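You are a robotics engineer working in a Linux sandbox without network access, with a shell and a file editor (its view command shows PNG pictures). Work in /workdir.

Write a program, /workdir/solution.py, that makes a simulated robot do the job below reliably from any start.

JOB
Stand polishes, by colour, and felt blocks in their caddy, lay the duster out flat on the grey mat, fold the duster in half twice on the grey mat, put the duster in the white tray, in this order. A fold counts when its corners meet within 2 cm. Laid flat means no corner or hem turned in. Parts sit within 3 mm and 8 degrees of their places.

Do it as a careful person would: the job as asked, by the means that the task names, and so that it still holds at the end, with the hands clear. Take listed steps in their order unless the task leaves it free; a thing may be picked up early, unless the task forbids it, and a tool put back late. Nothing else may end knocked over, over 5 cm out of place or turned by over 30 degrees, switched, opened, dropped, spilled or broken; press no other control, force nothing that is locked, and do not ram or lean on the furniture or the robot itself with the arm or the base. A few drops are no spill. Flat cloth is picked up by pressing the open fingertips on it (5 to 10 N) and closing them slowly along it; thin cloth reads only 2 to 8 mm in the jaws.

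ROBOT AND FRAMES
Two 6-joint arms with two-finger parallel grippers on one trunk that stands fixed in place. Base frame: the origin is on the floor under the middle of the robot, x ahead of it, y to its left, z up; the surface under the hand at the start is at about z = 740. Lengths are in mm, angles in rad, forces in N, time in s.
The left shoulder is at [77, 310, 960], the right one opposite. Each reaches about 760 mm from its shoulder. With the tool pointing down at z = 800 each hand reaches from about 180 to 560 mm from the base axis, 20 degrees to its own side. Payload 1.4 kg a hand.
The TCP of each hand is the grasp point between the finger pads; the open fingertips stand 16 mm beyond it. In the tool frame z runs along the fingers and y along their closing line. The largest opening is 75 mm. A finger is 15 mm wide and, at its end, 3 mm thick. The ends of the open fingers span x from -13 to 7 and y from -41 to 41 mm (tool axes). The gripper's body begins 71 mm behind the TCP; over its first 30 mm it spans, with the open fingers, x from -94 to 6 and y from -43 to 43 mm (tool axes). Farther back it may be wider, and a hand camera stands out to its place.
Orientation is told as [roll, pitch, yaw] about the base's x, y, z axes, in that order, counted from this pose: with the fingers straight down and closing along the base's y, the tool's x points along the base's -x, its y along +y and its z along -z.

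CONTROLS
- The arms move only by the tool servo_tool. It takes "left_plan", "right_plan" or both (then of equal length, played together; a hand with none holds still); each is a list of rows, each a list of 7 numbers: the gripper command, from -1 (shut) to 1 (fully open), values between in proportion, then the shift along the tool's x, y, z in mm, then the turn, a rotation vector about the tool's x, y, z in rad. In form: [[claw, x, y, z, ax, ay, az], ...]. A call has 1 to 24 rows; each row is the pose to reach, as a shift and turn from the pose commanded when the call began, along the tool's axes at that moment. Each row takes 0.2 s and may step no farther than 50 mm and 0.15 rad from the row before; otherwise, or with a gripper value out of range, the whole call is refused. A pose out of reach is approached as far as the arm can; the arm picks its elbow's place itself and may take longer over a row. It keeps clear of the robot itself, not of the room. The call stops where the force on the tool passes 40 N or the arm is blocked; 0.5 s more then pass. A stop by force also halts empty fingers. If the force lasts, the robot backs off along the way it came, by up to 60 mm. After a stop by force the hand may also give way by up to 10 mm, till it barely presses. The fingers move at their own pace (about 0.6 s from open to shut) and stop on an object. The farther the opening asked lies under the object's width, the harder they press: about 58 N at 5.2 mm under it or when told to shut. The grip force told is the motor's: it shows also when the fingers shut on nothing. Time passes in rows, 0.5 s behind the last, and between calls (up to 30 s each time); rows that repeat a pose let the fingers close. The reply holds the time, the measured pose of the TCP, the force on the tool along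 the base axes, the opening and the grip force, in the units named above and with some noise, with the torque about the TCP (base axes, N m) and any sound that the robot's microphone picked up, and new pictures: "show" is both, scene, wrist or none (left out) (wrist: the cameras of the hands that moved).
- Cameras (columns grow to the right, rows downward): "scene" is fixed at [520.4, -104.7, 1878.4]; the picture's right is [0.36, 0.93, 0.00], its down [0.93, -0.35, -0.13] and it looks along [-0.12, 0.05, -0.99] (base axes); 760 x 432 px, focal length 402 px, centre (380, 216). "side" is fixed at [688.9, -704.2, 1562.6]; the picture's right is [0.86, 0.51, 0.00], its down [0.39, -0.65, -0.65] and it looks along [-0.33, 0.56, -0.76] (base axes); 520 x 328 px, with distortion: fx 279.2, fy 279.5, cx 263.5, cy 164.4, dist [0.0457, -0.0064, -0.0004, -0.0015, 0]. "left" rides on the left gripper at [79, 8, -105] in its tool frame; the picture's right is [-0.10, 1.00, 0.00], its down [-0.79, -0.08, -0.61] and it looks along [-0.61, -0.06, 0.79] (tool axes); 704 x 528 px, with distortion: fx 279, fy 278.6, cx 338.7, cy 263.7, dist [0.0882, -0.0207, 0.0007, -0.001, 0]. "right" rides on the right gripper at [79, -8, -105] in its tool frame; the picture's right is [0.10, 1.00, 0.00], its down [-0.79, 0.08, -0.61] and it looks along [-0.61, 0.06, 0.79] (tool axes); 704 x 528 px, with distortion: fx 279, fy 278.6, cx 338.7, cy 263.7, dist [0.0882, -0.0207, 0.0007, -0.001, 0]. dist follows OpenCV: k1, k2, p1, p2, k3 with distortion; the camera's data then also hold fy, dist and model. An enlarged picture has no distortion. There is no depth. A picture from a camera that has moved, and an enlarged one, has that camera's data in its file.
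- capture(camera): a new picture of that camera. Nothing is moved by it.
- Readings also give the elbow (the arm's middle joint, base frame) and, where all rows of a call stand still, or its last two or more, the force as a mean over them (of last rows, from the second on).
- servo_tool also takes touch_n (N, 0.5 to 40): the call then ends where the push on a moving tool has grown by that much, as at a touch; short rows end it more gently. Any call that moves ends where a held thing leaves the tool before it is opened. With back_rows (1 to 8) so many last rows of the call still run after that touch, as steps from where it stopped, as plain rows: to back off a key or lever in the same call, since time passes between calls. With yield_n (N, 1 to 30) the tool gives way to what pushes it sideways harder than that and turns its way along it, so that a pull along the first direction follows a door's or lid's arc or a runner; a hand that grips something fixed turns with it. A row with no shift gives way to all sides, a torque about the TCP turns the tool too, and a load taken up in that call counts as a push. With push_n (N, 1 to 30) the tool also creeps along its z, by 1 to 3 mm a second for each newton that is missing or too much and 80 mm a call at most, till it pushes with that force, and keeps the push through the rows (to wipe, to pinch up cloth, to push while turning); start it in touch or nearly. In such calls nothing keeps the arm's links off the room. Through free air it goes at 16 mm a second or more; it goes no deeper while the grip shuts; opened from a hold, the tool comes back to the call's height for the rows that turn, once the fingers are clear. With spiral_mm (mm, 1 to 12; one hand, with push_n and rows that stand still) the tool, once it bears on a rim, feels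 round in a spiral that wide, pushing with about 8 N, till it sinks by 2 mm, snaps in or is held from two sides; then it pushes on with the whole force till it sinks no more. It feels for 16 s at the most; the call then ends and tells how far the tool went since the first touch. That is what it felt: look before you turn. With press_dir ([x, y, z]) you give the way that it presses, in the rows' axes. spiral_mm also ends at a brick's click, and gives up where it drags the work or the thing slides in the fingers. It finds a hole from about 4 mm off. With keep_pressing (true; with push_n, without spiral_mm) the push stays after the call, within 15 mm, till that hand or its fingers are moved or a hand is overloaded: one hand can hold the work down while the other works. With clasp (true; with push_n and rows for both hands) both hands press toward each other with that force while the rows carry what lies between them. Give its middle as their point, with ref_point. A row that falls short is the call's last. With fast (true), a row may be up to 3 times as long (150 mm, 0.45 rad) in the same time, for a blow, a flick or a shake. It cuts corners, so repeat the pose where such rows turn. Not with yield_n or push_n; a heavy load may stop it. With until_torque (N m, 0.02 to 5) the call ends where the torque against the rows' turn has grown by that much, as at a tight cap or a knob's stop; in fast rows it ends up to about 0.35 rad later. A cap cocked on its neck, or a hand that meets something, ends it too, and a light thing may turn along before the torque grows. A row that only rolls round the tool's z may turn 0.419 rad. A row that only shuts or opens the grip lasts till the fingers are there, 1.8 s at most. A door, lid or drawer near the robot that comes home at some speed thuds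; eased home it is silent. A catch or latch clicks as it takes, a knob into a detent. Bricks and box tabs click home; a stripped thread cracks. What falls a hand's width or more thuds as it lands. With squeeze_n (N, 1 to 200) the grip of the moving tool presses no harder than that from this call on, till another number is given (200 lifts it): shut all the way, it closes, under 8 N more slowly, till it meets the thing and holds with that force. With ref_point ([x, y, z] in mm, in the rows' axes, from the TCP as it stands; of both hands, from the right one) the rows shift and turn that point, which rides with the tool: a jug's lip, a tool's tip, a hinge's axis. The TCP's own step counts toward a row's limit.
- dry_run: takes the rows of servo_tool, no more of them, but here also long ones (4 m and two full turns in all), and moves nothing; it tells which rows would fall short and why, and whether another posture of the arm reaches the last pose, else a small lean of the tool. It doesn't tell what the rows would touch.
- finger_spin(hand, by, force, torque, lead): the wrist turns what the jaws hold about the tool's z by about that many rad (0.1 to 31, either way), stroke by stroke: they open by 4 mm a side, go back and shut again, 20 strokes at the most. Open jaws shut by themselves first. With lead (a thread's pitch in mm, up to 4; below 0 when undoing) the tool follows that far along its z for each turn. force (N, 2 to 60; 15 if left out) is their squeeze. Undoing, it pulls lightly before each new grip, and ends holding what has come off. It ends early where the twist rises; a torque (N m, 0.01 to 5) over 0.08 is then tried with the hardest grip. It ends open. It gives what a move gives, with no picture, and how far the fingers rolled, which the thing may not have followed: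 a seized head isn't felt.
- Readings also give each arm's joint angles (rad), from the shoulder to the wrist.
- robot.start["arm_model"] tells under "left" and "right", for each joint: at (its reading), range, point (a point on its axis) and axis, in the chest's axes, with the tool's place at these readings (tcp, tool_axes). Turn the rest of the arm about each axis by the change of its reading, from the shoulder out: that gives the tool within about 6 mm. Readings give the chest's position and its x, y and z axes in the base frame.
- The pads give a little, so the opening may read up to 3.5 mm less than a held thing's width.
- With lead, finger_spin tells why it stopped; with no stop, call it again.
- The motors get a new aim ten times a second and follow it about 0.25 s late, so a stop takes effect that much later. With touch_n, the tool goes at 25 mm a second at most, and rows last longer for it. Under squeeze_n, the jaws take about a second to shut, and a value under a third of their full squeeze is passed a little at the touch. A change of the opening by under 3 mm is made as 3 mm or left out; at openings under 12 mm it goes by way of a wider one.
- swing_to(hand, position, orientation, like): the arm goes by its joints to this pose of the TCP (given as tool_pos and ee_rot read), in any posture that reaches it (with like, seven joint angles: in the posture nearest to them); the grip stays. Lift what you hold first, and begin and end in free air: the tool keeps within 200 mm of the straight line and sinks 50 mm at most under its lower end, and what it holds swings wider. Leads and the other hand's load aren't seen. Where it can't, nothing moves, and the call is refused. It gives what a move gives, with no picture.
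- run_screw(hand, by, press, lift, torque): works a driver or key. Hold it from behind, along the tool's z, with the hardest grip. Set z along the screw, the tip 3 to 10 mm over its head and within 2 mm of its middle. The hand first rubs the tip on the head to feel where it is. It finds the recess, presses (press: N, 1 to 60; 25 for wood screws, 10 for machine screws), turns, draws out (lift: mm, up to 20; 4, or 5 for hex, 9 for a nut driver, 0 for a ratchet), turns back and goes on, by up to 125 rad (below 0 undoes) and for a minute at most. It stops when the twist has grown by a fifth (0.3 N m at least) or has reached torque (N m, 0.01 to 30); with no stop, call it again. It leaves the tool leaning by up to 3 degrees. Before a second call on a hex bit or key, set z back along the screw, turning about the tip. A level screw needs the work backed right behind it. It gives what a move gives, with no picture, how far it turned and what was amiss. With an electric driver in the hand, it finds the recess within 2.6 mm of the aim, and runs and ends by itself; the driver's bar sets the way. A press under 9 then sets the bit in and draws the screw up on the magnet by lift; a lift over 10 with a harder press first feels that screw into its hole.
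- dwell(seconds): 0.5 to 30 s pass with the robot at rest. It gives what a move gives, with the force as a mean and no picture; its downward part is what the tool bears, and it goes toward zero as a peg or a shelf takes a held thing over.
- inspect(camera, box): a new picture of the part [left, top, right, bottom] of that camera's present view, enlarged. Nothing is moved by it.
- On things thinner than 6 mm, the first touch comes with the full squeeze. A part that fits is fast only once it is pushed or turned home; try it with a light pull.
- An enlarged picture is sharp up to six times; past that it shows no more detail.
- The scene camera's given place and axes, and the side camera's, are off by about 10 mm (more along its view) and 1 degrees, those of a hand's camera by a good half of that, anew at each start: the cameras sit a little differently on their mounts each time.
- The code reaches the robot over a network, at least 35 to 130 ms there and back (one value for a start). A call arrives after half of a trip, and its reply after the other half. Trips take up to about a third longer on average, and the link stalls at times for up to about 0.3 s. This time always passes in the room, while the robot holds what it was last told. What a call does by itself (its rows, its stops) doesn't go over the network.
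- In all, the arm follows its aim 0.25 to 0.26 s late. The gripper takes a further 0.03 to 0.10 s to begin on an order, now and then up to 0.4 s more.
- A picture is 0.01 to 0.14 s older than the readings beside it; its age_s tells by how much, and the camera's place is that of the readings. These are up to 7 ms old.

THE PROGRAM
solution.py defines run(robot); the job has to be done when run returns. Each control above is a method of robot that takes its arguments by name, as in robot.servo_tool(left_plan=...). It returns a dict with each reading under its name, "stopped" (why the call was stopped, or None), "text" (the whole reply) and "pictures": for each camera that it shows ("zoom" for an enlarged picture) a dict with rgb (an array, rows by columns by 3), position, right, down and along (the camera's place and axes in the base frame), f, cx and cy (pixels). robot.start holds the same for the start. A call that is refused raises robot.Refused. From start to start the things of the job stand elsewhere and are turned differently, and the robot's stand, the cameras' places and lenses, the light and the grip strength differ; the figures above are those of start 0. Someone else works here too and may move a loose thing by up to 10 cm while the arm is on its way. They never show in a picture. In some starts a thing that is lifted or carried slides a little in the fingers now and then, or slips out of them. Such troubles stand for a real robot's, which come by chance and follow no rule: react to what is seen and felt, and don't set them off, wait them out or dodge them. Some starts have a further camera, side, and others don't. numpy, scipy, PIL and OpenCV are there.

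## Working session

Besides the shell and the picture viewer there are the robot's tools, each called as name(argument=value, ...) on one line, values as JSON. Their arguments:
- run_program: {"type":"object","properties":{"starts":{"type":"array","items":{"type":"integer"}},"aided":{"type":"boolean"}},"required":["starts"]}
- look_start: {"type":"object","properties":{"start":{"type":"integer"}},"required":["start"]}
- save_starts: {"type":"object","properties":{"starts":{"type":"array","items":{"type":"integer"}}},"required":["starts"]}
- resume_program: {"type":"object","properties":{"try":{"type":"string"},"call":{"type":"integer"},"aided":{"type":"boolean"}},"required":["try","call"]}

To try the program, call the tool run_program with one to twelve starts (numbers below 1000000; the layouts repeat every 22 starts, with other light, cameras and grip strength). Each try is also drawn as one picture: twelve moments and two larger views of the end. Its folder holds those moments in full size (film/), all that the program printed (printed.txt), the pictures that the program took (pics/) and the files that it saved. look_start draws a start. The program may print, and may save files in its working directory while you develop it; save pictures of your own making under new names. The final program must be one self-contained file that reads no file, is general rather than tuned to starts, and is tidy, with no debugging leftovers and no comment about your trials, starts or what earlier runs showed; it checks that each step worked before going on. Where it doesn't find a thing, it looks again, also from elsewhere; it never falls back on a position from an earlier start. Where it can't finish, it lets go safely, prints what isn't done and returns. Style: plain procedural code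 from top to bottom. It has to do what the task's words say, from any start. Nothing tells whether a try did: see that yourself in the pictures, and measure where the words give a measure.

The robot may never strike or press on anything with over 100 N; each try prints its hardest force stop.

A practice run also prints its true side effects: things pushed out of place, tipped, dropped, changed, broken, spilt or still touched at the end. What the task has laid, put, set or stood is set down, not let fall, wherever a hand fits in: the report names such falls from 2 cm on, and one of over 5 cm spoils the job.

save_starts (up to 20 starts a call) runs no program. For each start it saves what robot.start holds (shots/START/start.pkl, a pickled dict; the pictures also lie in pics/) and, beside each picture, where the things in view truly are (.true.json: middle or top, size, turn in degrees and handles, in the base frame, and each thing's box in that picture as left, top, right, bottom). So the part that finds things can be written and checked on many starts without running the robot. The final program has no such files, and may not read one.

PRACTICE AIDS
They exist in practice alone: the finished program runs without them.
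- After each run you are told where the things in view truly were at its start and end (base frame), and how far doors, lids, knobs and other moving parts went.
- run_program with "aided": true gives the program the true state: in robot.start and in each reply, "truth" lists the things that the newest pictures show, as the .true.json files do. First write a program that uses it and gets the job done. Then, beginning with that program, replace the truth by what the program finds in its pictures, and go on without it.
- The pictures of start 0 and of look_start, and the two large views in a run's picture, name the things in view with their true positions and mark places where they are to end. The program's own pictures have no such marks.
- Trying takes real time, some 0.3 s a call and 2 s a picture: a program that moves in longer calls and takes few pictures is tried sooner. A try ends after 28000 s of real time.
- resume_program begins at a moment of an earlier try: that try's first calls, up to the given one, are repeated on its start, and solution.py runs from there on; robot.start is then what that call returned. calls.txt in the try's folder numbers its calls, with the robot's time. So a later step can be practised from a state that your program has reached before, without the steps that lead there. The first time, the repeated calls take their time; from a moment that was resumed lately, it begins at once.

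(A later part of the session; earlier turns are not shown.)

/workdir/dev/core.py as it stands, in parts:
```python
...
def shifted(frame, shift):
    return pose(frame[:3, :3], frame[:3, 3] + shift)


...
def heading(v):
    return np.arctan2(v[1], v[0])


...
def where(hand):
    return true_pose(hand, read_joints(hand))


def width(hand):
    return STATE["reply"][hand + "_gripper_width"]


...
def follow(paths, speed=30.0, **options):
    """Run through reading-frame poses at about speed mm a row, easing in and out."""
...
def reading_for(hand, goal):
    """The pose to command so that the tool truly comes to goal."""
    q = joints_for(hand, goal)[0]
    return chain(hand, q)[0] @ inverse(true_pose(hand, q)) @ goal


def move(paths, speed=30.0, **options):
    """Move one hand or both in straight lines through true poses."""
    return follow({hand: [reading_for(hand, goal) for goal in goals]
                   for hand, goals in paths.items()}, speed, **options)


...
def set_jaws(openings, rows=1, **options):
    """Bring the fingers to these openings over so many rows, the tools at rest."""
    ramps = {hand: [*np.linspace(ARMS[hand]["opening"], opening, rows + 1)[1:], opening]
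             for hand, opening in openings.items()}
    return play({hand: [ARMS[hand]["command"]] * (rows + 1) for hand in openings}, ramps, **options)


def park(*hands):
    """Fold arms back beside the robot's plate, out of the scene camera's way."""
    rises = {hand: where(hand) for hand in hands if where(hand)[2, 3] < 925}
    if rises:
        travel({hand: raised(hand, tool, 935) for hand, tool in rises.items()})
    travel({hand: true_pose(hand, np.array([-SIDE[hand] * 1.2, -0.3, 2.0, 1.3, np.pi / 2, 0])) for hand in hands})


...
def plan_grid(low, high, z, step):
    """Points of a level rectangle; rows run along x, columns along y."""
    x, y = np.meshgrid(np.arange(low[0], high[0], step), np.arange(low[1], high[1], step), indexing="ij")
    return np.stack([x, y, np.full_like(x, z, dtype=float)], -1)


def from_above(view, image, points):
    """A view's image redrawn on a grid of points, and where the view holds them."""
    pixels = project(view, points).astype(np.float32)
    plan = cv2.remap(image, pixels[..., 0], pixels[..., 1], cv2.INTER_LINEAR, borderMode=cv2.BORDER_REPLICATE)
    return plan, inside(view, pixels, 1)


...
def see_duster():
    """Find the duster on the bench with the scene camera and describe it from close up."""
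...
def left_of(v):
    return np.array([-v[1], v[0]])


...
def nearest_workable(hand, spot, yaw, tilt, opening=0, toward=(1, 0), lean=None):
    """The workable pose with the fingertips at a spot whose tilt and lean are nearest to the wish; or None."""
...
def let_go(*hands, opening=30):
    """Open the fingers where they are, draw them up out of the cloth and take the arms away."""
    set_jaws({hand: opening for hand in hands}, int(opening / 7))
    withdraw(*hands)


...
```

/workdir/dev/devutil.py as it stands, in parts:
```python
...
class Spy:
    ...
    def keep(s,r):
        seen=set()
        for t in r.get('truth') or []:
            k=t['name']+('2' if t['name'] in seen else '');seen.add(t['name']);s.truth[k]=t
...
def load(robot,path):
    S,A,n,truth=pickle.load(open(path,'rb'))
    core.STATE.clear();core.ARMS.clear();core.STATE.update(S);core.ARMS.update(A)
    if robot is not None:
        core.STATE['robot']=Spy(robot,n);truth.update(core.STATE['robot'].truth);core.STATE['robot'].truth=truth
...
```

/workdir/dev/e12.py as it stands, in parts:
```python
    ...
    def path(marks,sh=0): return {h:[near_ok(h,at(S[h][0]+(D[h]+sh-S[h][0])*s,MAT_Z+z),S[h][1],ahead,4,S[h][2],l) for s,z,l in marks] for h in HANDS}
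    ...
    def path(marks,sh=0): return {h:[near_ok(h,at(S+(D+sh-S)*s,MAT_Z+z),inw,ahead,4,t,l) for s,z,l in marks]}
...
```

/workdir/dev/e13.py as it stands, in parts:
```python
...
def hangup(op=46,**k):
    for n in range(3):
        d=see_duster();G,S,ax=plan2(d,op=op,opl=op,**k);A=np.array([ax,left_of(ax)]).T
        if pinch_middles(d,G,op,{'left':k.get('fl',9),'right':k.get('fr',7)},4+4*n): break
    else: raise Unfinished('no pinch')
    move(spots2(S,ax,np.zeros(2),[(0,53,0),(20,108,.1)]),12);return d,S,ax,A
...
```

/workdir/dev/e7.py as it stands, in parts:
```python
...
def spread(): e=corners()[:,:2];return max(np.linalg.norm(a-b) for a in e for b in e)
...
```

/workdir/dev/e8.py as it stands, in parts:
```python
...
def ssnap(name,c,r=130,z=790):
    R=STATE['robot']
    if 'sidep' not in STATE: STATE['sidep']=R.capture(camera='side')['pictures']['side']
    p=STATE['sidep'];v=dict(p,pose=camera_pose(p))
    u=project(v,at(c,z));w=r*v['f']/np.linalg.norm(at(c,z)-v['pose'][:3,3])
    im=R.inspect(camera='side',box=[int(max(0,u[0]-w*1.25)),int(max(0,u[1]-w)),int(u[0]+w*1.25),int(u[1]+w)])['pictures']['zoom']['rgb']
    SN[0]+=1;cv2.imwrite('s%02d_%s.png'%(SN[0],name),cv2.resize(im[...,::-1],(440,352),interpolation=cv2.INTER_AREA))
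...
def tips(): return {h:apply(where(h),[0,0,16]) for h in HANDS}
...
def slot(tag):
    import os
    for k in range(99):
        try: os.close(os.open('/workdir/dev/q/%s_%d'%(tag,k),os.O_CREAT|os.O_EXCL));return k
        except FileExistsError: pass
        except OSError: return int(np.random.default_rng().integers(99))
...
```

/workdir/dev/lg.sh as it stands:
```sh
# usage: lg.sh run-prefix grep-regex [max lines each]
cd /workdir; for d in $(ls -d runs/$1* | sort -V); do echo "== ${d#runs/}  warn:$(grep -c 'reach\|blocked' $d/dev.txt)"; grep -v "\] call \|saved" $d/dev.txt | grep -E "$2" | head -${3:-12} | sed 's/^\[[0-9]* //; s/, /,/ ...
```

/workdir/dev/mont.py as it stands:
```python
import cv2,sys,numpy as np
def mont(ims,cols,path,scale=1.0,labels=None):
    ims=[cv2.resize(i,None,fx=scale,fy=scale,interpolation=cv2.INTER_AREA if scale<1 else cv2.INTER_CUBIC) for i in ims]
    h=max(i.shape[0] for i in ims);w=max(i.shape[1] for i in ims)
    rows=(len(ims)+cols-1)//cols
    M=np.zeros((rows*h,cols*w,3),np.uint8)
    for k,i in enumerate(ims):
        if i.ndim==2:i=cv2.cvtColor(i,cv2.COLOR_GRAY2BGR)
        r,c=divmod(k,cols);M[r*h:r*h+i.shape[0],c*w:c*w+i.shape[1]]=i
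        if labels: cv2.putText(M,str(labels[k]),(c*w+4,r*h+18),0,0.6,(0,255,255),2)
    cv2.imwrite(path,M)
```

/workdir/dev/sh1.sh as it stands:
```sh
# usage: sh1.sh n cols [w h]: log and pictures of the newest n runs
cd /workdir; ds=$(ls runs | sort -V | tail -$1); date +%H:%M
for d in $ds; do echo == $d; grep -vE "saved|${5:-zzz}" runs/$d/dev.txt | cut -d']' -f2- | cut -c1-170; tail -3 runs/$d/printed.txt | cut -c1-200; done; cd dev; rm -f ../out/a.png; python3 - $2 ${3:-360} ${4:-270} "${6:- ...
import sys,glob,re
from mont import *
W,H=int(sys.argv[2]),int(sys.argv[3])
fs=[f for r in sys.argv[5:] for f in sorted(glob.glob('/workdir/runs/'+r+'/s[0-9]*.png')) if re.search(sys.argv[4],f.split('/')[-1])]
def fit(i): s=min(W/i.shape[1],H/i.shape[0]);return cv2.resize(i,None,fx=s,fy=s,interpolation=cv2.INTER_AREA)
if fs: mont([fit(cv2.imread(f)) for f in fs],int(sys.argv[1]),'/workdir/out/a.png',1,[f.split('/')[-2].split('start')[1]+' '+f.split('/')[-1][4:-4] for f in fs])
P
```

run_program(starts=[0,3,6,7,8,10,14,15,16,18], aided=true)

```text
start 0: the program ran to its end; ended at 587 s after 294 calls; force stops 0; side effects: none; picture: runs/117_start0/film.png
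truly, at the start (base frame, mm): polish caddy middle [556.0, 348.0, 757.0], turned 83.0 degrees; coarse polish middle [439.0, 284.0, 786.0], turned -103.0 degrees; medium polish middle [328.0, 224.0, 786.0], turned -22.0 degrees; fine polish middle [454.0, 396.0, 786.0], turned 95.0 degrees; felt block middle [388.0, 392.0, 772.0], turned 153.0 degrees; felt block middle [422.0, 205.0, 772.0], turned 134.0 degrees; duster middle [405.0, -380.0, 750.0], its own corners [[315.0, -250.0, 741.0], [282.0, -456.0, 741.0], [477.0, -502.0, 741.0], [502.0, -267.0, 741.0]], 52% lying open; grey mat top [475.0, -30.0, 742.0], turned -90.0 degrees; white tray top [663.0, -394.0, 744.0], turned -77.0 degrees
truly, at the end (base frame, mm): polish caddy middle [556.0, 348.0, 757.0], turned 83.0 degrees; coarse polish middle [439.0, 284.0, 786.0], turned -103.0 degrees; medium polish middle [317.0, 237.0, 786.0], turned -27.0 degrees; fine polish middle [454.0, 396.0, 786.0], turned 95.0 degrees; felt block middle [388.0, 392.0, 772.0], turned 153.0 degrees; felt block middle [422.0, 205.0, 772.0], turned 134.0 degrees; duster middle [403.0, -6.0, 747.0], its own corners [[471.0, -94.0, 744.0], [460.0, -72.0, 748.0], [479.0, -66.0, 749.0], [475.0, -86.0, 746.0]], 29% lying open; grey mat top [475.0, -30.0, 742.0], turned -90.0 degrees; white tray top [663.0, -394.0, 744.0], turned -77.0 degrees

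start 3: the program ran to its end; ended at 622 s after 349 calls; force stops 0; side effects: pk cloth is still touched; picture: runs/117_start3/film.png
truly, at the start (base frame, mm): polish caddy middle [589.0, 420.0, 757.0], turned 112.0 degrees; coarse polish middle [455.0, 392.0, 786.0], turned -70.0 degrees; medium polish middle [458.0, 278.0, 787.0], turned 126.0 degrees; fine polish middle [385.0, 570.0, 786.0], turned -64.0 degrees; felt block middle [318.0, 472.0, 772.0], turned 108.0 degrees; felt block middle [353.0, 387.0, 772.0], turned -59.0 degrees; duster middle [388.0, -279.0, 740.0], its own corners [[237.0, -125.0, 720.0], [238.0, -426.0, 728.0], [538.0, -427.0, 741.0], [533.0, -125.0, 742.0]], 100% lying open; grey mat top [475.0, 70.0, 742.0], turned -90.0 degrees; white tray top [687.0, -272.0, 744.0], turned -82.0 degrees
truly, at the end (base frame, mm): polish caddy middle [589.0, 420.0, 757.0], turned 112.0 degrees; coarse polish middle [455.0, 392.0, 786.0], turned -70.0 degrees; medium polish middle [458.0, 278.0, 787.0], turned 126.0 degrees; fine polish middle [385.0, 570.0, 786.0], turned -64.0 degrees; felt block middle [318.0, 472.0, 772.0], turned 108.0 degrees; felt block middle [353.0, 387.0, 772.0], turned -59.0 degrees; duster middle [325.0, 76.0, 811.0], its own corners [[320.0, 233.0, 744.0], [302.0, -69.0, 746.0], [315.0, -68.0, 744.0], [336.0, 225.0, 745.0]], 18% lying open; grey mat top [475.0, 70.0, 742.0], turned -90.0 degrees; white tray top [687.0, -272.0, 744.0], turned -82.0 degrees; tray middle [687.0, -272.0, 752.0], turned -82.0 degrees

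start 6: the program ran to its end; ended at 602 s after 319 calls; force stops 0; side effects: none; picture: runs/117_start6/film.png
truly, at the start (base frame, mm): polish caddy middle [581.0, 400.0, 757.0], turned -66.0 degrees; coarse polish middle [392.0, 336.0, 786.0], turned -116.0 degrees; medium polish middle [459.0, 255.0, 786.0], turned 37.0 degrees; fine polish middle [301.0, 363.0, 786.0], turned -175.0 degrees; felt block middle [372.0, 416.0, 772.0], turned 16.0 degrees; felt block middle [301.0, 259.0, 772.0], turned -130.0 degrees; duster middle [392.0, -308.0, 740.0], its own corners [[246.0, -142.0, 737.0], [239.0, -443.0, 716.0], [530.0, -468.0, 741.0], [548.0, -166.0, 744.0]], 100% lying open; grey mat top [475.0, 20.0, 742.0], turned -90.0 degrees; white tray top [673.0, -306.0, 744.0], turned -85.0 degrees
truly, at the end (base frame, mm): polish caddy middle [581.0, 400.0, 757.0], turned -66.0 degrees; coarse polish middle [392.0, 336.0, 786.0], turned -116.0 degrees; medium polish middle [459.0, 255.0, 786.0], turned 37.0 degrees; fine polish middle [301.0, 363.0, 786.0], turned -175.0 degrees; felt block middle [372.0, 416.0, 772.0], turned 16.0 degrees; felt block middle [301.0, 259.0, 772.0], turned -130.0 degrees; duster middle [405.0, -21.0, 747.0], its own corners [[469.0, -113.0, 743.0], [474.0, -71.0, 749.0], [475.0, -85.0, 747.0], [473.0, -104.0, 746.0]], 27% lying open; grey mat top [475.0, 20.0, 742.0], turned -90.0 degrees; white tray top [673.0, -306.0, 744.0], turned -85.0 degrees

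start 7: the program ran to its end; ended at 587 s after 319 calls; force stops 0; side effects: none; picture: runs/117_start7/film.png
truly, at the start (base frame, mm): polish caddy middle [581.0, 479.0, 757.0], turned -109.0 degrees; coarse polish middle [408.0, 454.0, 786.0], turned 50.0 degrees; medium polish middle [449.0, 345.0, 786.0], turned 28.0 degrees; fine polish middle [425.0, 568.0, 786.0], turned 168.0 degrees; felt block middle [321.0, 576.0, 772.0], turned 9.0 degrees; felt block middle [315.0, 399.0, 772.0], turned 22.0 degrees; duster middle [399.0, -238.0, 742.0], its own corners [[263.0, -64.0, 743.0], [237.0, -363.0, 718.0], [529.0, -403.0, 741.0], [562.0, -117.0, 741.0]], 100% lying open; grey mat top [475.0, 120.0, 742.0], turned -90.0 degrees; white tray top [671.0, -224.0, 744.0], turned -64.0 degrees
truly, at the end (base frame, mm): polish caddy middle [581.0, 479.0, 757.0], turned -109.0 degrees; coarse polish middle [408.0, 454.0, 786.0], turned 50.0 degrees; medium polish middle [449.0, 345.0, 786.0], turned 28.0 degrees; fine polish middle [425.0, 568.0, 786.0], turned 168.0 degrees; felt block middle [321.0, 576.0, 772.0], turned 9.0 degrees; felt block middle [315.0, 399.0, 772.0], turned 22.0 degrees; duster middle [476.0, 117.0, 744.0], its own corners [[340.0, 285.0, 749.0], [320.0, -15.0, 743.0], [591.0, -46.0, 743.0], [625.0, 253.0, 744.0]], 95% lying open; grey mat top [475.0, 120.0, 742.0], turned -90.0 degrees; white tray top [671.0, -224.0, 744.0], turned -64.0 degrees

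start 8: the program ran to its end; ended at 621 s after 338 calls; force stops 0; side effects: pk cloth is still touched; picture: runs/117_start8/film.png
truly, at the start (base frame, mm): polish caddy middle [497.0, 359.0, 757.0], turned 98.0 degrees; coarse polish middle [328.0, 359.0, 786.0], turned -107.0 degrees; medium polish middle [319.0, 235.0, 786.0], turned 44.0 degrees; fine polish middle [359.0, 516.0, 786.0], turned -120.0 degrees; felt block middle [269.0, 418.0, 772.0], turned -112.0 degrees; felt block middle [320.0, 301.0, 772.0], turned -92.0 degrees; duster middle [349.0, -304.0, 741.0], its own corners [[199.0, -140.0, 740.0], [188.0, -442.0, 733.0], [490.0, -461.0, 741.0], [502.0, -159.0, 745.0]], 100% lying open; grey mat top [425.0, 20.0, 742.0], turned -90.0 degrees; white tray top [638.0, -335.0, 744.0], turned -91.0 degrees
truly, at the end (base frame, mm): polish caddy middle [497.0, 359.0, 757.0], turned 98.0 degrees; coarse polish middle [328.0, 359.0, 786.0], turned -107.0 degrees; medium polish middle [319.0, 235.0, 786.0], turned 44.0 degrees; fine polish middle [359.0, 516.0, 786.0], turned -120.0 degrees; felt block middle [269.0, 418.0, 772.0], turned -112.0 degrees; felt block middle [320.0, 301.0, 772.0], turned -92.0 degrees; duster middle [357.0, -14.0, 747.0], its own corners [[414.0, -115.0, 743.0], [424.0, -72.0, 748.0], [425.0, -68.0, 746.0], [419.0, -106.0, 747.0]], 28% lying open; grey mat top [425.0, 20.0, 742.0], turned -90.0 degrees; white tray top [638.0, -335.0, 744.0], turned -91.0 degrees; tray middle [638.0, -335.0, 752.0], turned -91.0 degrees

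start 10: the program ran to its end; ended at 350 s after 184 calls; force stops 0; side effects: none; picture: runs/117_start10/film.png
truly, at the start (base frame, mm): polish caddy middle [523.0, 510.0, 757.0], turned 108.0 degrees; coarse polish middle [406.0, 521.0, 786.0], turned -124.0 degrees; medium polish middle [302.0, 413.0, 786.0], turned 31.0 degrees; fine polish middle [270.0, 577.0, 786.0], turned -176.0 degrees; felt block middle [363.0, 642.0, 772.0], turned 42.0 degrees; felt block middle [380.0, 422.0, 772.0], turned -103.0 degrees; duster middle [345.0, -246.0, 741.0], its own corners [[189.0, -90.0, 735.0], [191.0, -389.0, 735.0], [493.0, -395.0, 741.0], [492.0, -95.0, 742.0]], 100% lying open; grey mat top [425.0, 170.0, 742.0], turned -90.0 degrees; white tray top [604.0, -192.0, 744.0], turned -94.0 degrees; tray middle [604.0, -192.0, 752.0], turned -94.0 degrees
truly, at the end (base frame, mm): polish caddy middle [523.0, 510.0, 757.0], turned 108.0 degrees; coarse polish middle [406.0, 521.0, 786.0], turned -124.0 degrees; medium polish middle [302.0, 413.0, 786.0], turned 31.0 degrees; fine polish middle [270.0, 577.0, 786.0], turned -176.0 degrees; felt block middle [363.0, 642.0, 772.0], turned 42.0 degrees; felt block middle [380.0, 422.0, 772.0], turned -103.0 degrees; duster middle [353.0, 105.0, 750.0], its own corners [[427.0, 44.0, 743.0], [418.0, 35.0, 748.0], [431.0, 38.0, 746.0], [429.0, 37.0, 745.0]], 27% lying open; grey mat top [425.0, 170.0, 742.0], turned -90.0 degrees; white tray top [604.0, -192.0, 744.0], turned -94.0 degrees

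start 14: the program ran to its end; ended at 620 s after 319 calls; force stops 0; side effects: none; picture: runs/117_start14/film.png
truly, at the start (base frame, mm): polish caddy middle [530.0, 410.0, 757.0], turned -67.0 degrees; coarse polish middle [292.0, 392.0, 786.0], turned 133.0 degrees; medium polish middle [372.0, 267.0, 786.0], turned -91.0 degrees; fine polish middle [409.0, 440.0, 786.0], turned 66.0 degrees; felt block middle [311.0, 461.0, 772.0], turned -90.0 degrees; felt block middle [391.0, 322.0, 772.0], turned 77.0 degrees; duster middle [358.0, -376.0, 741.0], its own corners [[195.0, -225.0, 741.0], [207.0, -527.0, 741.0], [511.0, -521.0, 741.0], [499.0, -219.0, 742.0]], 100% lying open; grey mat top [425.0, 20.0, 742.0], turned -90.0 degrees; white tray top [633.0, -304.0, 744.0], turned -93.0 degrees
truly, at the end (base frame, mm): polish caddy middle [530.0, 410.0, 757.0], turned -67.0 degrees; coarse polish middle [292.0, 392.0, 786.0], turned 133.0 degrees; medium polish middle [372.0, 267.0, 786.0], turned -91.0 degrees; fine polish middle [409.0, 440.0, 786.0], turned 66.0 degrees; felt block middle [311.0, 461.0, 772.0], turned -90.0 degrees; felt block middle [391.0, 322.0, 772.0], turned 77.0 degrees; duster middle [353.0, -19.0, 747.0], its own corners [[384.0, -126.0, 744.0], [409.0, -103.0, 747.0], [419.0, -91.0, 744.0], [415.0, -98.0, 743.0]], 29% lying open; grey mat top [425.0, 20.0, 742.0], turned -90.0 degrees; white tray top [633.0, -304.0, 744.0], turned -93.0 degrees

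start 15: the program ran to its end; ended at 521 s after 269 calls; force stops 0; side effects: none; picture: runs/117_start15/film.png
truly, at the start (base frame, mm): polish caddy middle [541.0, 361.0, 757.0], turned 87.0 degrees; coarse polish middle [432.0, 414.0, 786.0], turned -63.0 degrees; medium polish middle [353.0, 265.0, 786.0], turned 44.0 degrees; fine polish middle [367.0, 396.0, 786.0], turned 45.0 degrees; felt block middle [357.0, 524.0, 772.0], turned 155.0 degrees; felt block middle [280.0, 295.0, 772.0], turned 79.0 degrees; duster middle [352.0, -344.0, 741.0], its own corners [[195.0, -187.0, 740.0], [196.0, -489.0, 740.0], [500.0, -494.0, 741.0], [499.0, -192.0, 742.0]], 100% lying open; grey mat top [425.0, 20.0, 742.0], turned -90.0 degrees; white tray top [654.0, -319.0, 744.0], turned -93.0 degrees
truly, at the end (base frame, mm): polish caddy middle [541.0, 361.0, 757.0], turned 87.0 degrees; coarse polish middle [432.0, 414.0, 786.0], turned -63.0 degrees; medium polish middle [353.0, 265.0, 786.0], turned 44.0 degrees; fine polish middle [367.0, 396.0, 786.0], turned 45.0 degrees; felt block middle [357.0, 524.0, 772.0], turned 155.0 degrees; felt block middle [280.0, 295.0, 772.0], turned 79.0 degrees; duster middle [357.0, -24.0, 746.0], its own corners [[414.0, -109.0, 743.0], [417.0, -102.0, 748.0], [427.0, -98.0, 746.0], [422.0, -103.0, 745.0]], 28% lying open; grey mat top [425.0, 20.0, 742.0], turned -90.0 degrees; white tray top [654.0, -319.0, 744.0], turned -93.0 degrees

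start 16: the program ran to its end; ended at 399 s after 201 calls; force stops 0; side effects: none; picture: runs/117_start16/film.png
truly, at the start (base frame, mm): polish caddy middle [532.0, 384.0, 757.0], turned -87.0 degrees; coarse polish middle [416.0, 338.0, 786.0], turned 100.0 degrees; medium polish middle [412.0, 267.0, 786.0], turned 71.0 degrees; fine polish middle [465.0, 550.0, 786.0], turned 46.0 degrees; felt block middle [344.0, 400.0, 772.0], turned -5.0 degrees; felt block middle [249.0, 352.0, 772.0], turned 44.0 degrees; duster middle [346.0, -309.0, 741.0], its own corners [[185.0, -161.0, 726.0], [198.0, -463.0, 741.0], [502.0, -451.0, 741.0], [484.0, -150.0, 746.0]], 100% lying open; grey mat top [425.0, 20.0, 742.0], turned -90.0 degrees; white tray top [610.0, -291.0, 744.0], turned -83.0 degrees
truly, at the end (base frame, mm): polish caddy middle [532.0, 384.0, 757.0], turned -87.0 degrees; coarse polish middle [416.0, 338.0, 786.0], turned 100.0 degrees; medium polish middle [412.0, 267.0, 786.0], turned 71.0 degrees; fine polish middle [465.0, 550.0, 786.0], turned 46.0 degrees; felt block middle [344.0, 400.0, 772.0], turned -5.0 degrees; felt block middle [249.0, 352.0, 772.0], turned 44.0 degrees; duster middle [357.0, 2.0, 746.0], its own corners [[424.0, -83.0, 743.0], [424.0, -59.0, 748.0], [431.0, -64.0, 746.0], [429.0, -75.0, 745.0]], 28% lying open; grey mat top [425.0, 20.0, 742.0], turned -90.0 degrees; white tray top [610.0, -291.0, 744.0], turned -83.0 degrees

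start 18: the program ran to its end; ended at 431 s after 216 calls; force stops 0; side effects: none; picture: runs/117_start18/film.png
truly, at the start (base frame, mm): polish caddy middle [598.0, 387.0, 757.0], turned -85.0 degrees; coarse polish middle [466.0, 411.0, 786.0], turned -77.0 degrees; medium polish middle [405.0, 300.0, 786.0], turned 83.0 degrees; fine polish middle [352.0, 486.0, 786.0], turned -5.0 degrees; felt block middle [362.0, 367.0, 772.0], turned 119.0 degrees; felt block middle [344.0, 255.0, 772.0], turned -66.0 degrees; duster middle [389.0, -354.0, 740.0], its own corners [[240.0, -191.0, 733.0], [240.0, -492.0, 715.0], [530.0, -511.0, 741.0], [542.0, -209.0, 742.0]], 100% lying open; grey mat top [475.0, 20.0, 742.0], turned -90.0 degrees; white tray top [656.0, -315.0, 744.0], turned -89.0 degrees
truly, at the end (base frame, mm): polish caddy middle [598.0, 387.0, 757.0], turned -85.0 degrees; coarse polish middle [466.0, 411.0, 786.0], turned -77.0 degrees; medium polish middle [405.0, 300.0, 786.0], turned 83.0 degrees; fine polish middle [352.0, 486.0, 786.0], turned -5.0 degrees; felt block middle [362.0, 367.0, 772.0], turned 119.0 degrees; felt block middle [344.0, 255.0, 772.0], turned -66.0 degrees; duster middle [391.0, -75.0, 749.0], its own corners [[431.0, -157.0, 743.0], [429.0, -172.0, 746.0], [453.0, -162.0, 743.0], [415.0, -169.0, 745.0]], 29% lying open; grey mat top [475.0, 20.0, 742.0], turned -90.0 degrees; white tray top [656.0, -315.0, 744.0], turned -89.0 degrees
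```

```bash
cd /workdir/dev; sh lg.sh 117 . 18 | cut -c1-120; python3 - <<'P'
import glob,re,cv2
from mont import *
fs=[f for n in (0,3,6,7,8,14,15) for f in sorted(glob.glob('/workdir/runs/117_start%d/s[0-9]*_L*.png'%n))[:10]]
mont([cv2.resize(cv2.imread(f),(180,180)) for f in fs],10,'/workdir/out/a.png',1,[f.split('/')[-2].split('start')[1]+' '+f.split('/')[-1][1:-4] for f in fs])
P
```

```text
== 117_start0  warn:0
102] oi 18
261] LAY ldppp 0.946 0.99
283] TK 2.0 ('r',[11,36],2.5,[134,-108]) ('l',[13,11],2.0,[132,-132])
402] LAY pppp 0.949 0.99
424] TK 2.5 ('r',[11,12],2.2,[132,-133]) ('l',[16,14],2.5,[128,-130])
483] TB0 [[-5,-4],[-3,-1]]
504] TK 3.0 ('r',[10,12],3.0,[132,136,-137,-132])
517] D base [[125,-31],[121,-41],[134,-11],[117,-15]] max 33
530] D dl [[126,-27],[121,-37],[132,-12],[112,-19]] max 27
544] D drift [[127,-26],[122,-36],[133,-5],[115,-11]] max 33
559] D dz [[128,-24],[120,-33],[134,-5],[113,-10]] max 31
574] D pull [[129,-23],[125,-32],[133,-3],[114,-9]] max 30
587] F2 [[4,-7],[0,-14],[8,13],[-11,8]] W (2.8,2.8) max 29
== 117_start3  warn:0
98] oi 12
239] LAY ldppp 0.947 1.0
262] TK 2.5 ('r',[12,36],2.5,[133,-111]) ('l',[14,32],2.5,[131,-132])
592] LAY ppppppppppppp 0.949 1.0
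616] TK 2.5 ('r',[11,14],2.5,[133,-134]) ('l',[18,22],2.5,[125,-133])
622] EXC ~^^^^^^^^^^^^^^^^^^^^|  File "/workdir/dev/devutil.py",line 13,in f|    if s.t>LIMIT[0]: LIMIT[0]=1e9;raise cor
== 117_start6  warn:0
99] oi 18
216] LAY ldpp 0.979 1.0
237] TK 2.3 ('r',[12,16],2.5,[134,-135]) ('l',[15,72],2.3,[129,-132])
309] LAY pp 0.977 1.0
330] TK 2.3 ('r',[12,38],2.5,[134,-110]) ('l',[16,13],2.3,[132,-134])
421] LAY ppp 0.967 1.0
443] TK 2.5 ('r',[11,14],2.3,[134,-135]) ('l',[15,13],2.5,[129,-135])
500] TB0 [[-5,-6],[-4,0]]
520] TK 2.9 ('r',[10,14],3.1,[132,138,-135,-132])
533] D dl [[130,-26],[126,-37],[133,-11],[130,1]] max 38
547] D drift [[127,-29],[122,-39],[130,-11],[129,4]] max 43
561] D dz [[127,-27],[124,-33],[128,-9],[129,13]] max 46
575] D pull [[128,-25],[123,-35],[130,-7],[130,10]] max 45
588] D base [[127,-29],[122,-38],[130,-10],[128,5]] max 43
602] F2 [[0,-11],[-4,-20],[3,8],[2,22]] W (3.1,2.7) max 42
== 117_start7  warn:2
96] oi 18
184] LAY ldp 0.978 1.0
206] TK 2.2 ('r',[14,20],2.5,[133,-133]) ('l',[17,64],2.2,[127,-113])
298] LAY ppp 0.960 1.0
321] TK 2.5 ('r',[12,17],2.8,[131,-132]) ('l',[17,74],2.5,[126,-133])
425] LAY ppp 0.957 1.0
449] TK 2.5 ('r',[10,15],2.8,[132,-132]) ('l',[16,72],2.5,[128,-136])
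546] LAY ppp 0.949 0.99
569] TK 2.2 ('r',[12,38],2.2,[131,-108]) ('l',[16,72],2.2,[131,-131])
587] EXC p1();lab7(V,oi=oi,ci=4.5,r2=2.5,l2=2.5)|                                            ~~~~~^^|  File "/workdir/de
== 117_start8  warn:0
96] oi 12
234] LAY ldppp 0.969 1.0
254] TK 2.9 ('r',[11,35],2.9,[134,-113]) ('l',[14,14],2.9,[132,-132])
349] LAY ppp 0.965 1.0
371] TK 2.2 ('r',[10,34],2.5,[133,-114]) ('l',[17,16],2.2,[131,-130])
457] LAY ppp 0.966 1.0
479] TK 2.5 ('r',[11,12],2.5,[133,-136]) ('l',[14,13],2.5,[130,-133])
533] TB0 [[-4,-2],[-3,2]]
553] TK 4.0 ('r',[9,18],4.0,[130,135,-135,-137])
565] D dz [[127,-28],[122,-40],[129,7],[128,4]] max 47
579] D pull [[124,-34],[121,-43],[131,5],[129,-1]] max 50
593] D base [[123,-36],[119,-45],[131,3],[129,-2]] max 50
607] D dl [[123,-38],[119,-47],[129,-2],[128,-8]] max 46
621] EXC ^^^^^^^^^^^^^^^^^^^^^|  File "/workdir/dev/devutil.py",line 13,in f|    if s.t>LIMIT[0]: LIMIT[0]=1e9;raise cor
== 117_start10  warn:0
98] oi 12
163] LAY lp 0.981 1.0
186] TK 2.2 ('r',[12,18],2.8,[133,-134]) ('l',[16,15],2.2,[129,-133])
242] TB0 [[-6,-5],[-6,0]]
261] TK 1.7 ('r',[12,18],5.9,[131,136,-133,-113])
276] D pull [[130,-5],[125,-11],[134,-8],[116,-17]] max 20
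291] D base [[130,-12],[125,-15],[133,-11],[114,-21]] max 21
306] D dl [[130,-12],[127,-9],[132,-16],[111,-26]] max 24
322] D drift [[130,-11],[126,-11],[132,-10],[114,-18]] max 20
338] D dz [[128,-10],[127,-2],[131,-8],[117,-12]] max 14
350] F2 [[3,-1],[1,6],[5,0],[-8,-4]] W (1.7,3.4) max 13
== 117_start14  warn:1
98] oi 12
388] LAY llldppp 0.965 1.0
409] TK 2.6 ('r',[13,18],2.7,[133,-132]) ('l',[18,16],2.6,[126,-131])
466] TB0 [[1,-12],[2,-6]]
487] TK 0.0 ('r',[9,7],2.6,[135,135,-127,-122])
535] TK 3.4 ('r',[14,12],4.2,[133,104,-132,-130])
548] D base [[130,-33],[98,-62],[133,-27],[124,-38]] max 50
562] D dl [[129,-32],[105,-58],[133,-25],[121,-38]] max 43
577] D drift [[132,-27],[107,-53],[135,-16],[126,-29]] max 47
592] D dz [[136,-11],[108,-43],[134,-2],[129,-16]] max 49
606] D pull [[130,-30],[102,-59],[135,-23],[124,-35]] max 49
619] F2 [[8,7],[-21,-23],[11,14],[2,2]] W (3.0,3.4) max 49
== 117_start15  warn:0
94] oi 12
236] LAY ldppp 0.968 1.0
257] TK 2.2 ('r',[30,16],2.2,[133,-134]) ('l',[16,40],2.2,[130,-104])
335] LAY pp 0.966 1.0
356] TK 2.7 ('r',[13,17],2.2,[134,-134]) ('l',[14,19],2.7,[130,-126])
418] TB0 [[-2,-4],[-2,5]]
438] TK 4.6 ('r',[10,12],4.3,[133,136,-135,-134])
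452] D dl [[127,-26],[121,-29],[129,-22],[122,-22]] max 11
466] D drift [[129,-19],[122,-25],[134,-13],[127,-16]] max 17
479] D dz [[130,-20],[124,-19],[133,-12],[126,-15]] max 11
493] D pull [[129,-18],[122,-23],[134,-12],[124,-16]] max 16
507] D base [[129,-22],[122,-27],[134,-17],[124,-21]] max 16
520] F2 [[2,0],[-6,-6],[7,5],[-3,1]] W (2.4,4.1) max 17
== 117_start16  warn:0
100] oi 18
213] LAY ldpp 0.981 1.0
234] TK 2.4 ('r',[12,17],2.0,[134,-135]) ('l',[12,13],2.4,[130,-131])
288] TB0 [[-5,-3],[-3,0]]
310] TK 2.7 ('r',[11,18],4.1,[135,138,-131,-129])
324] D drift [[129,-24],[124,-34],[133,-10],[127,-7]] max 27
339] D dz [[127,-26],[122,-34],[130,-14],[125,-1]] max 33
353] D pull [[127,-26],[122,-35],[133,-9],[126,-5]] max 30
367] D base [[127,-28],[123,-37],[134,-11],[126,-7]] max 30
382] D dl [[129,-23],[124,-32],[132,-12],[125,-7]] max 25
399] F2 [[2,-5],[-3,-13],[4,6],[-3,11]] W (2.7,3.7) max 24
== 117_start18  warn:4
101] oi 18
194] LAY ldp 0.976 1.0
217] TK 2.4 ('r',[21,21],2.4,[132,-133]) ('l',[13,15],2.4,[130,-130])
276] TB0 [[-8,-3],[-6,0]]
297] TK 1.8 ('r',[27,7],2.4,[119,128,-145,-132])
346] TK 3.9 ('r',[23,12],3.6,[119,132,-147,-132])
360] D pull [[117,-31],[133,-13],[150,1],[128,-22]] max 46
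374] D base [[119,-33],[133,-19],[153,-2],[133,-22]] max 46
388] D dl [[121,-28],[129,-13],[154,-1],[133,-24]] max 42
402] D drift [[121,-29],[133,-16],[156,0],[137,-20]] max 45
416] D dz [[122,-20],[132,-3],[154,2],[137,-17]] max 39
431] F2 [[-14,-10],[-4,7],[18,11],[0,-8]] W (3.6,3.0) max 39
```

View /workdir/out/a.png

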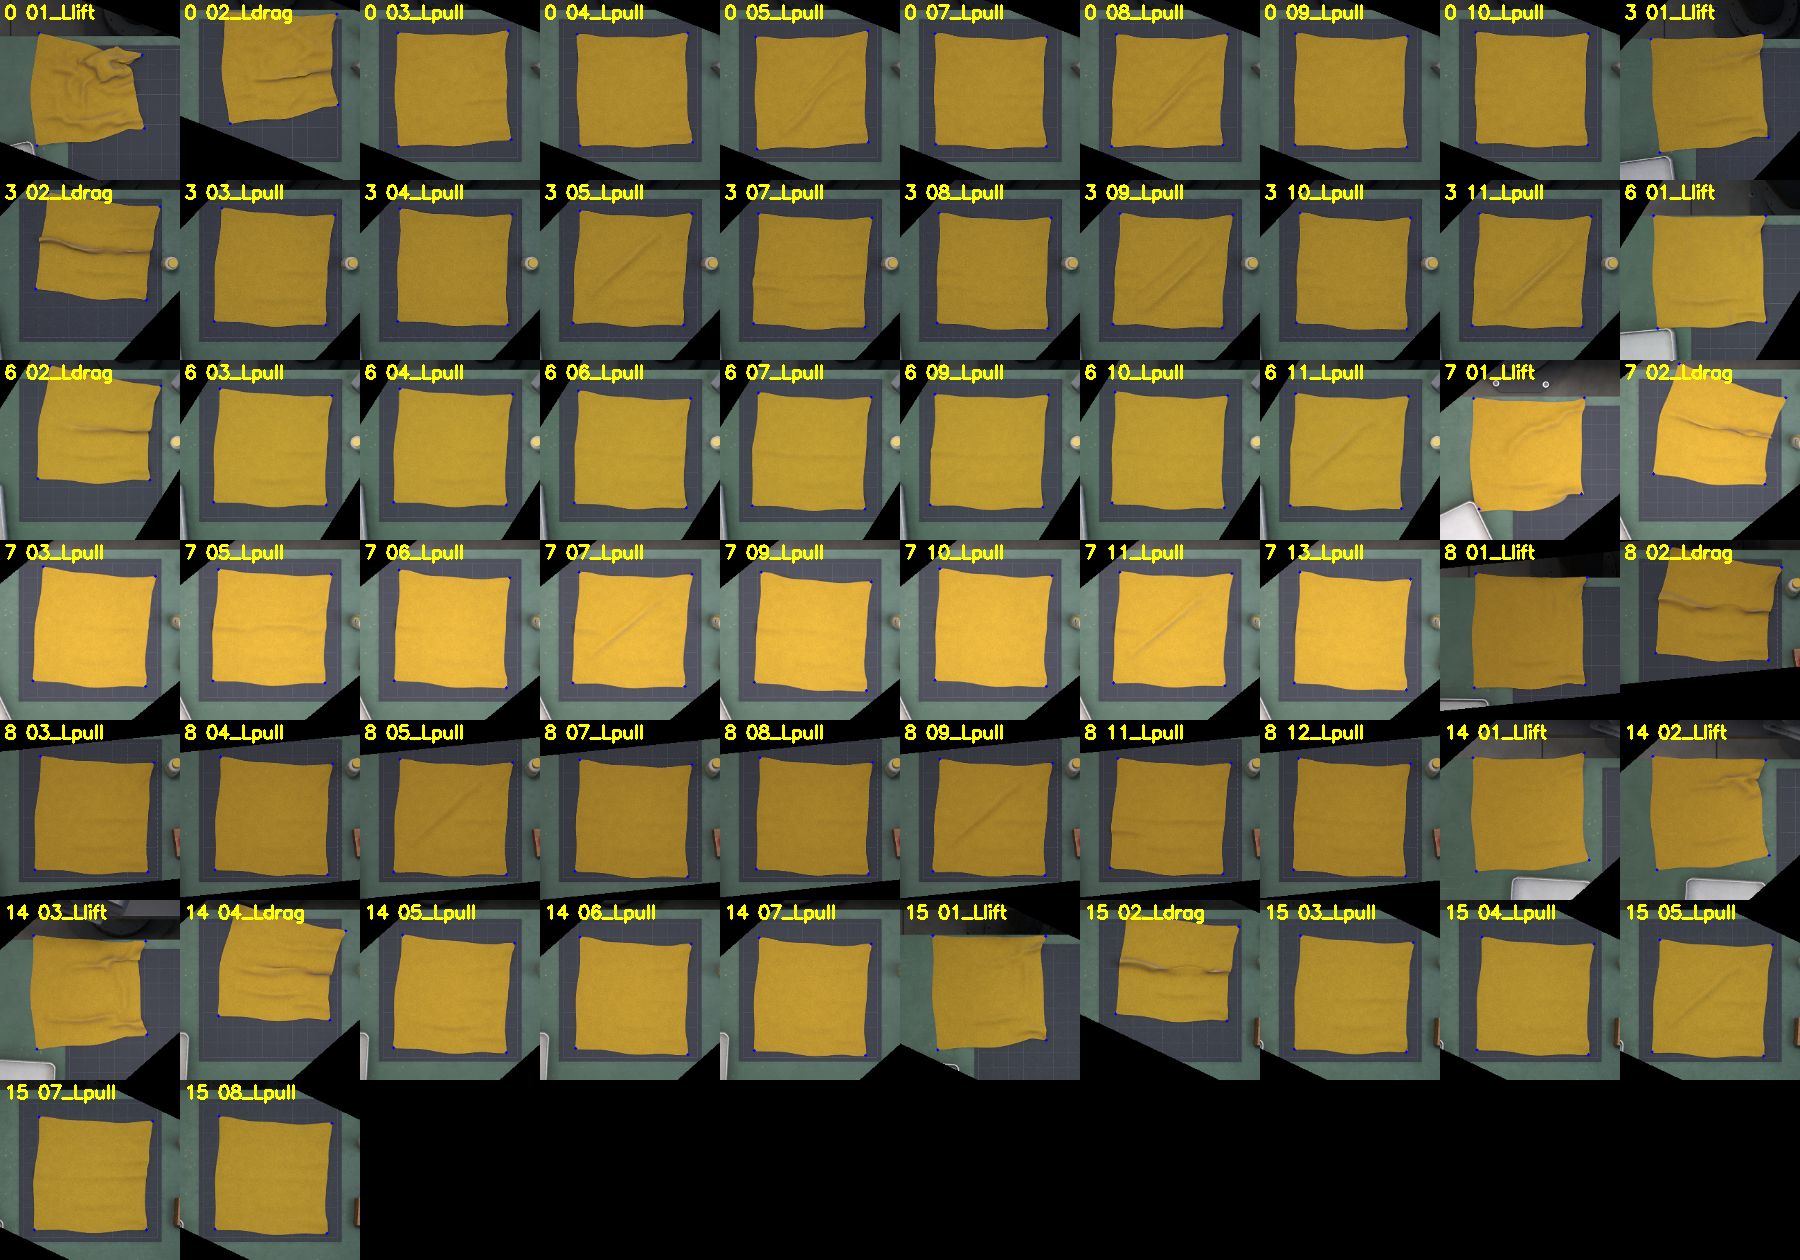

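```bash
cd /workdir/dev; grep -h "saved turned\|saved fold2" ../runs/117_start{6,8,16,15,0}/dev.txt; cat >> e14.py <<'P'
def kite(n=2,**k):
    d,S,ax,A=hangup(**k);lat=left_of(ax);sl,sr=S['left'][0],S['right'][0];L=np.linalg.norm(sl-sr);m=STATE['mat'][:2,3]
    def show(name,pics=True):
        e=tb()[IX];t=tips();v=e-t['left'];log(name,I(v[:,:2]@A),'z',I(v[:,2]),'W',width('left'),width('right'),'max %.0f (3d %.0f)'%(spread(),max(np.linalg.norm(a-b) for a in e for b in e)))
        if pics: ssnap(name,t['left'][:2]-lat*20,170,max(800,t['left'][2]-100))
    top=np.array([m[0]+60,m[1]+10])
    def both(a,z):
        return {'left':nearest_workable('left',at(top,MAT_Z+z),heading(-lat),.7-a,0,ax,.1),'right':nearest_workable('right',at(top-lat*L*np.cos(a),MAT_Z+z-L*np.sin(a)),heading(lat),.3+a,0,ax,.1)}
    ps=[both(0,175),both(.4,215),both(.78,235)];move({h:[ps[0][h]] for h in HANDS},14);show('level',False)
    move({h:[p[h] for p in ps[1:]] for h in HANDS},12);show('tilted')
    set_jaws({'right':25},3);T=where('right');move({'right':[shifted(T,-T[:3,2]*50),shifted(T,-T[:3,2]*50+[0,-60,60])]},15);park('right');show('free')
    end=np.array([m[0]-135,top[1]]);P=lambda a,z,l:nearest_workable('left',at(end+ax*a,MAT_Z+z),heading(-lat),-.08,0,ax,l)
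    for i in range(n):
        far=min(330,590-end[0]);path=[P(far,235,.1),P(far,210,.3),P(200,170,.4),P(110,125,.5),P(45,70,.5),P(12,32,.5),P(0,11,.5)]
        if any(p is None for p in path): log('unreach',[p is not None for p in path]);path=[p for p in path if p is not None]
        move({'left':path},16);show('down',False);pic('down',see_duster(),150)
        if i<n-1:
            move({'left':[P(50,90,.3),P(150,200,.1),P(190,240,0)]},16);T=where('left')
            follow({'left':[reading_for('left',shifted(T,UP*z)) for z in (25,0,25,0,25,0)]},40);show('shaken')
    let_go('left');d=see_duster();keep('kite',d);log('END %.0f'%spread())
P
cat > ../solution.py <<'P'
import sys,os; sys.path.insert(0,'/workdir/dev')
from e14 import *
@guarded
def run(robot):
    k=slot('r118');load(robot,'/workdir/runs/096_start%d/turned.pkl'%[10,8][k]);LIMIT[0]=620
    kite(oi=10,ci=5,r2=2)
P
grep -c side ../runs/096_start{8,10}/calls.txt; ls ../shots/{8,10}/pics | grep -c side
```

```text
[270 500] saved turned
[319 602] saved fold2
[299 533] saved turned
[153 288] saved turned
[201 399] saved fold2
[220 418] saved turned
[269 520] saved fold2
[246 483] saved turned
[294 587] saved fold2
../runs/096_start8/calls.txt:0
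../runs/096_start10/calls.txt:0
6
```

resume_program(try="096_start10", call=135, aided=true)

```text
start 10: the program ran to its end; ended at 309 s after 46 calls; force stops 0; side effects: none; picture: runs/118_start10/film.png
truly, at the start (base frame, mm): polish caddy middle [523.0, 510.0, 757.0], turned 108.0 degrees; coarse polish middle [406.0, 521.0, 786.0], turned -124.0 degrees; medium polish middle [302.0, 413.0, 786.0], turned 31.0 degrees; fine polish middle [270.0, 577.0, 786.0], turned -176.0 degrees; felt block middle [363.0, 642.0, 772.0], turned 42.0 degrees; felt block middle [380.0, 422.0, 772.0], turned -103.0 degrees; duster middle [345.0, -246.0, 741.0], its own corners [[189.0, -90.0, 735.0], [191.0, -389.0, 735.0], [493.0, -395.0, 741.0], [492.0, -95.0, 742.0]], 100% lying open; grey mat top [425.0, 170.0, 742.0], turned -90.0 degrees; white tray top [604.0, -192.0, 744.0], turned -94.0 degrees; tray middle [604.0, -192.0, 752.0], turned -94.0 degrees
truly, at the end (base frame, mm): polish caddy middle [523.0, 510.0, 757.0], turned 108.0 degrees; coarse polish middle [406.0, 521.0, 786.0], turned -124.0 degrees; medium polish middle [302.0, 413.0, 786.0], turned 31.0 degrees; fine polish middle [270.0, 577.0, 786.0], turned -176.0 degrees; felt block middle [363.0, 642.0, 772.0], turned 42.0 degrees; felt block middle [380.0, 422.0, 772.0], turned -103.0 degrees; duster middle [373.0, 179.0, 752.0], its own corners [[475.0, 160.0, 747.0], [467.0, 127.0, 744.0], [467.0, 215.0, 746.0], [469.0, 217.0, 745.0]], 27% lying open; grey mat top [425.0, 170.0, 742.0], turned -90.0 degrees; white tray top [604.0, -192.0, 744.0], turned -94.0 degrees
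```

```bash
cd /workdir/dev; sh sh1.sh 1 4 400 320
```

```text
14:57
== 118_start10
 TK 1.7 ('r', [11, 12], 2.5, [132, 136, -137, -133])
 level [[-5, -131], [-7, -128], [6, -123], [24, -137]] z [-138, -137, -141, -121] W 1.7 2.5 max 32 (3d 35)
 tilted [[1, -7], [-2, -13], [14, 0], [23, -26]] z [-197, -190, -191, -186] W 1.7 2.5 max 30 (3d 32)
 free [[12, 18], [10, -9], [18, 19], [28, -30]] z [-197, -193, -190, -187] W 1.7 24.9 max 50 (3d 51)
 down [[182, 32], [184, -16], [180, 29], [181, -43]] z [-12, -11, -11, -13] W 1.7 24.9 max 75 (3d 75)
 call 168 servo_tool stopped:  ['left hand out of reach, approached as far as the arm can: row 3 (row 3: joint 4 at its end (1 is at the shoulder); short by 11.0 mm and 0
 shaken [[7, 29], [25, -14], [11, 28], [28, -34]] z [-198, -199, -190, -189] W 1.7 24.9 max 66 (3d 67)
 down [[177, 36], [184, -21], [175, 35], [177, -54]] z [-22, -21, -21, -23] W 1.7 24.9 max 90 (3d 90)
 END 90
```

View /workdir/out/a.png

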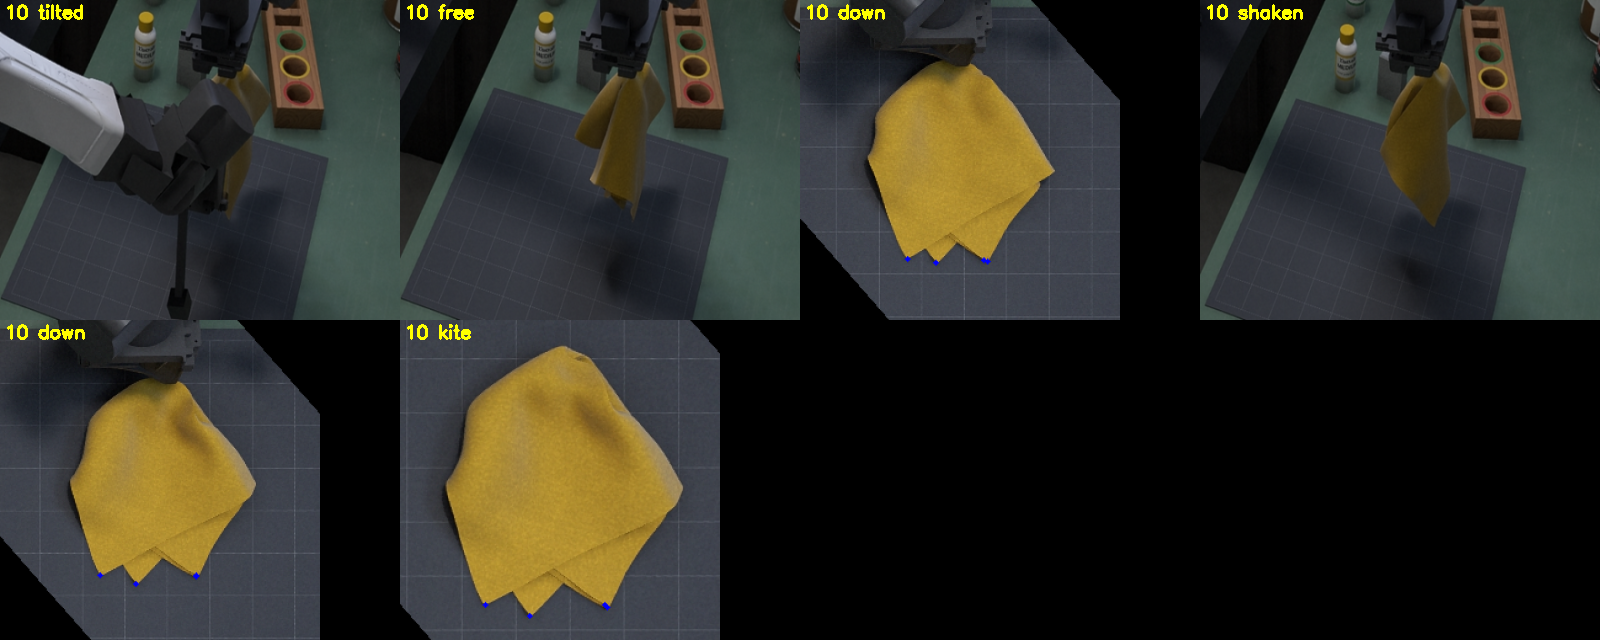

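```bash
cd /workdir/dev; sh lg.sh 09[56] "CL|TR" 6 | cut -c1-130; python3 - <<'P'
import glob,re,cv2,pickle,numpy as np
from mont import *
from e14 import *
ims=[];ls=[]
for n in (1,4,5,12,13,2,9,17):
    R=pickle.load(open('/workdir/runs/116_start%d/rec.pkl'%n,'rb'))['staged'];v=R['view'];c=R['c'].mean(0)
    im,ok=from_above(v,v['rgb'],plan_grid(c-[110,130],c+[110,110],744,.55));ims.append((im*ok[...,None])[...,::-1].copy());ls.append(str(n))
mont(ims,4,'/workdir/out/a.png',1,ls)
P
```

```text
== 095_start9  warn:1
482] CL [[3,-7],[-4,-8],[5,14],[-3,0]] max 24 8.4
491] CL [[5,-7],[0,-9],[5,16],[-10,1]] max 25 8.4
502] TR max 25.5 [[5,-8],[0,-9],[5,15],[-10,2]] z [5,1,5,7] box [[-80,-82],[79,82]] moved [0,0]
== 096_start1  warn:0
459] CL [[-12,22],[-9,5],[17,-11],[4,-15]] max 44 3.9
469] CL [[-14,18],[-9,5],[17,-9],[6,-14]] max 41 3.9
480] TR max 41.9 [[-15,17],[-9,6],[18,-8],[7,-14]] z [1,1,1,2] box [[-102,-73],[59,78]] moved [0,0]
== 096_start3  warn:1
== 096_start4  warn:0
416] CL [[4,2],[-27,7],[14,-4],[9,-5]] max 42 3.5
426] CL [[0,4],[-13,-7],[13,5],[0,-2]] max 29 3.5
437] TR max 29.2 [[-1,3],[-13,-7],[13,5],[1,-1]] z [1,1,1,4] box [[-111,-75],[73,96]] moved [0,0]
== 096_start5  warn:0
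== 096_start6  warn:0
789] CL [[4,35],[-27,15],[17,-22],[6,-27]] max 63 8.6
798] CL [[-6,30],[-7,9],[12,-17],[2,-23]] max 54 8.6
809] TR max 54.4 [[-9,30],[-8,8],[13,-16],[4,-23]] z [1,1,1,2] box [[-110,-84],[76,93]] moved [-3,-2]
== 096_start7  warn:1
== 096_start8  warn:0
453] CL [[3,6],[-8,-4],[7,-1],[-2,-1]] max 15 4.3
462] CL [[4,5],[-8,-7],[7,1],[-3,1]] max 17 4.3
473] TR max 15.2 [[3,5],[-7,-6],[6,1],[-3,0]] z [2,1,4,6] box [[-95,-79],[74,92]] moved [0,0]
== 096_start10  warn:0
402] CL [[1,13],[-15,-9],[11,0],[3,-4]] max 28 3.1
412] CL [[-2,15],[-6,-14],[8,3],[-1,-5]] max 30 3.1
422] TR max 29.8 [[-2,16],[-7,-14],[8,3],[0,-5]] z [2,1,1,3] box [[-93,-81],[73,81]] moved [0,0]
== 096_start12  warn:0
432] CL [[-7,16],[-5,-2],[14,-1],[-2,-13]] max 29 3.3
441] CL [[-9,14],[-6,-3],[16,2],[-1,-12]] max 27 3.3
452] TR max 28.2 [[-9,14],[-6,-3],[16,3],[-1,-13]] z [2,1,1,1] box [[-80,-69],[92,98]] moved [0,-1]
== 096_start17  warn:0
```

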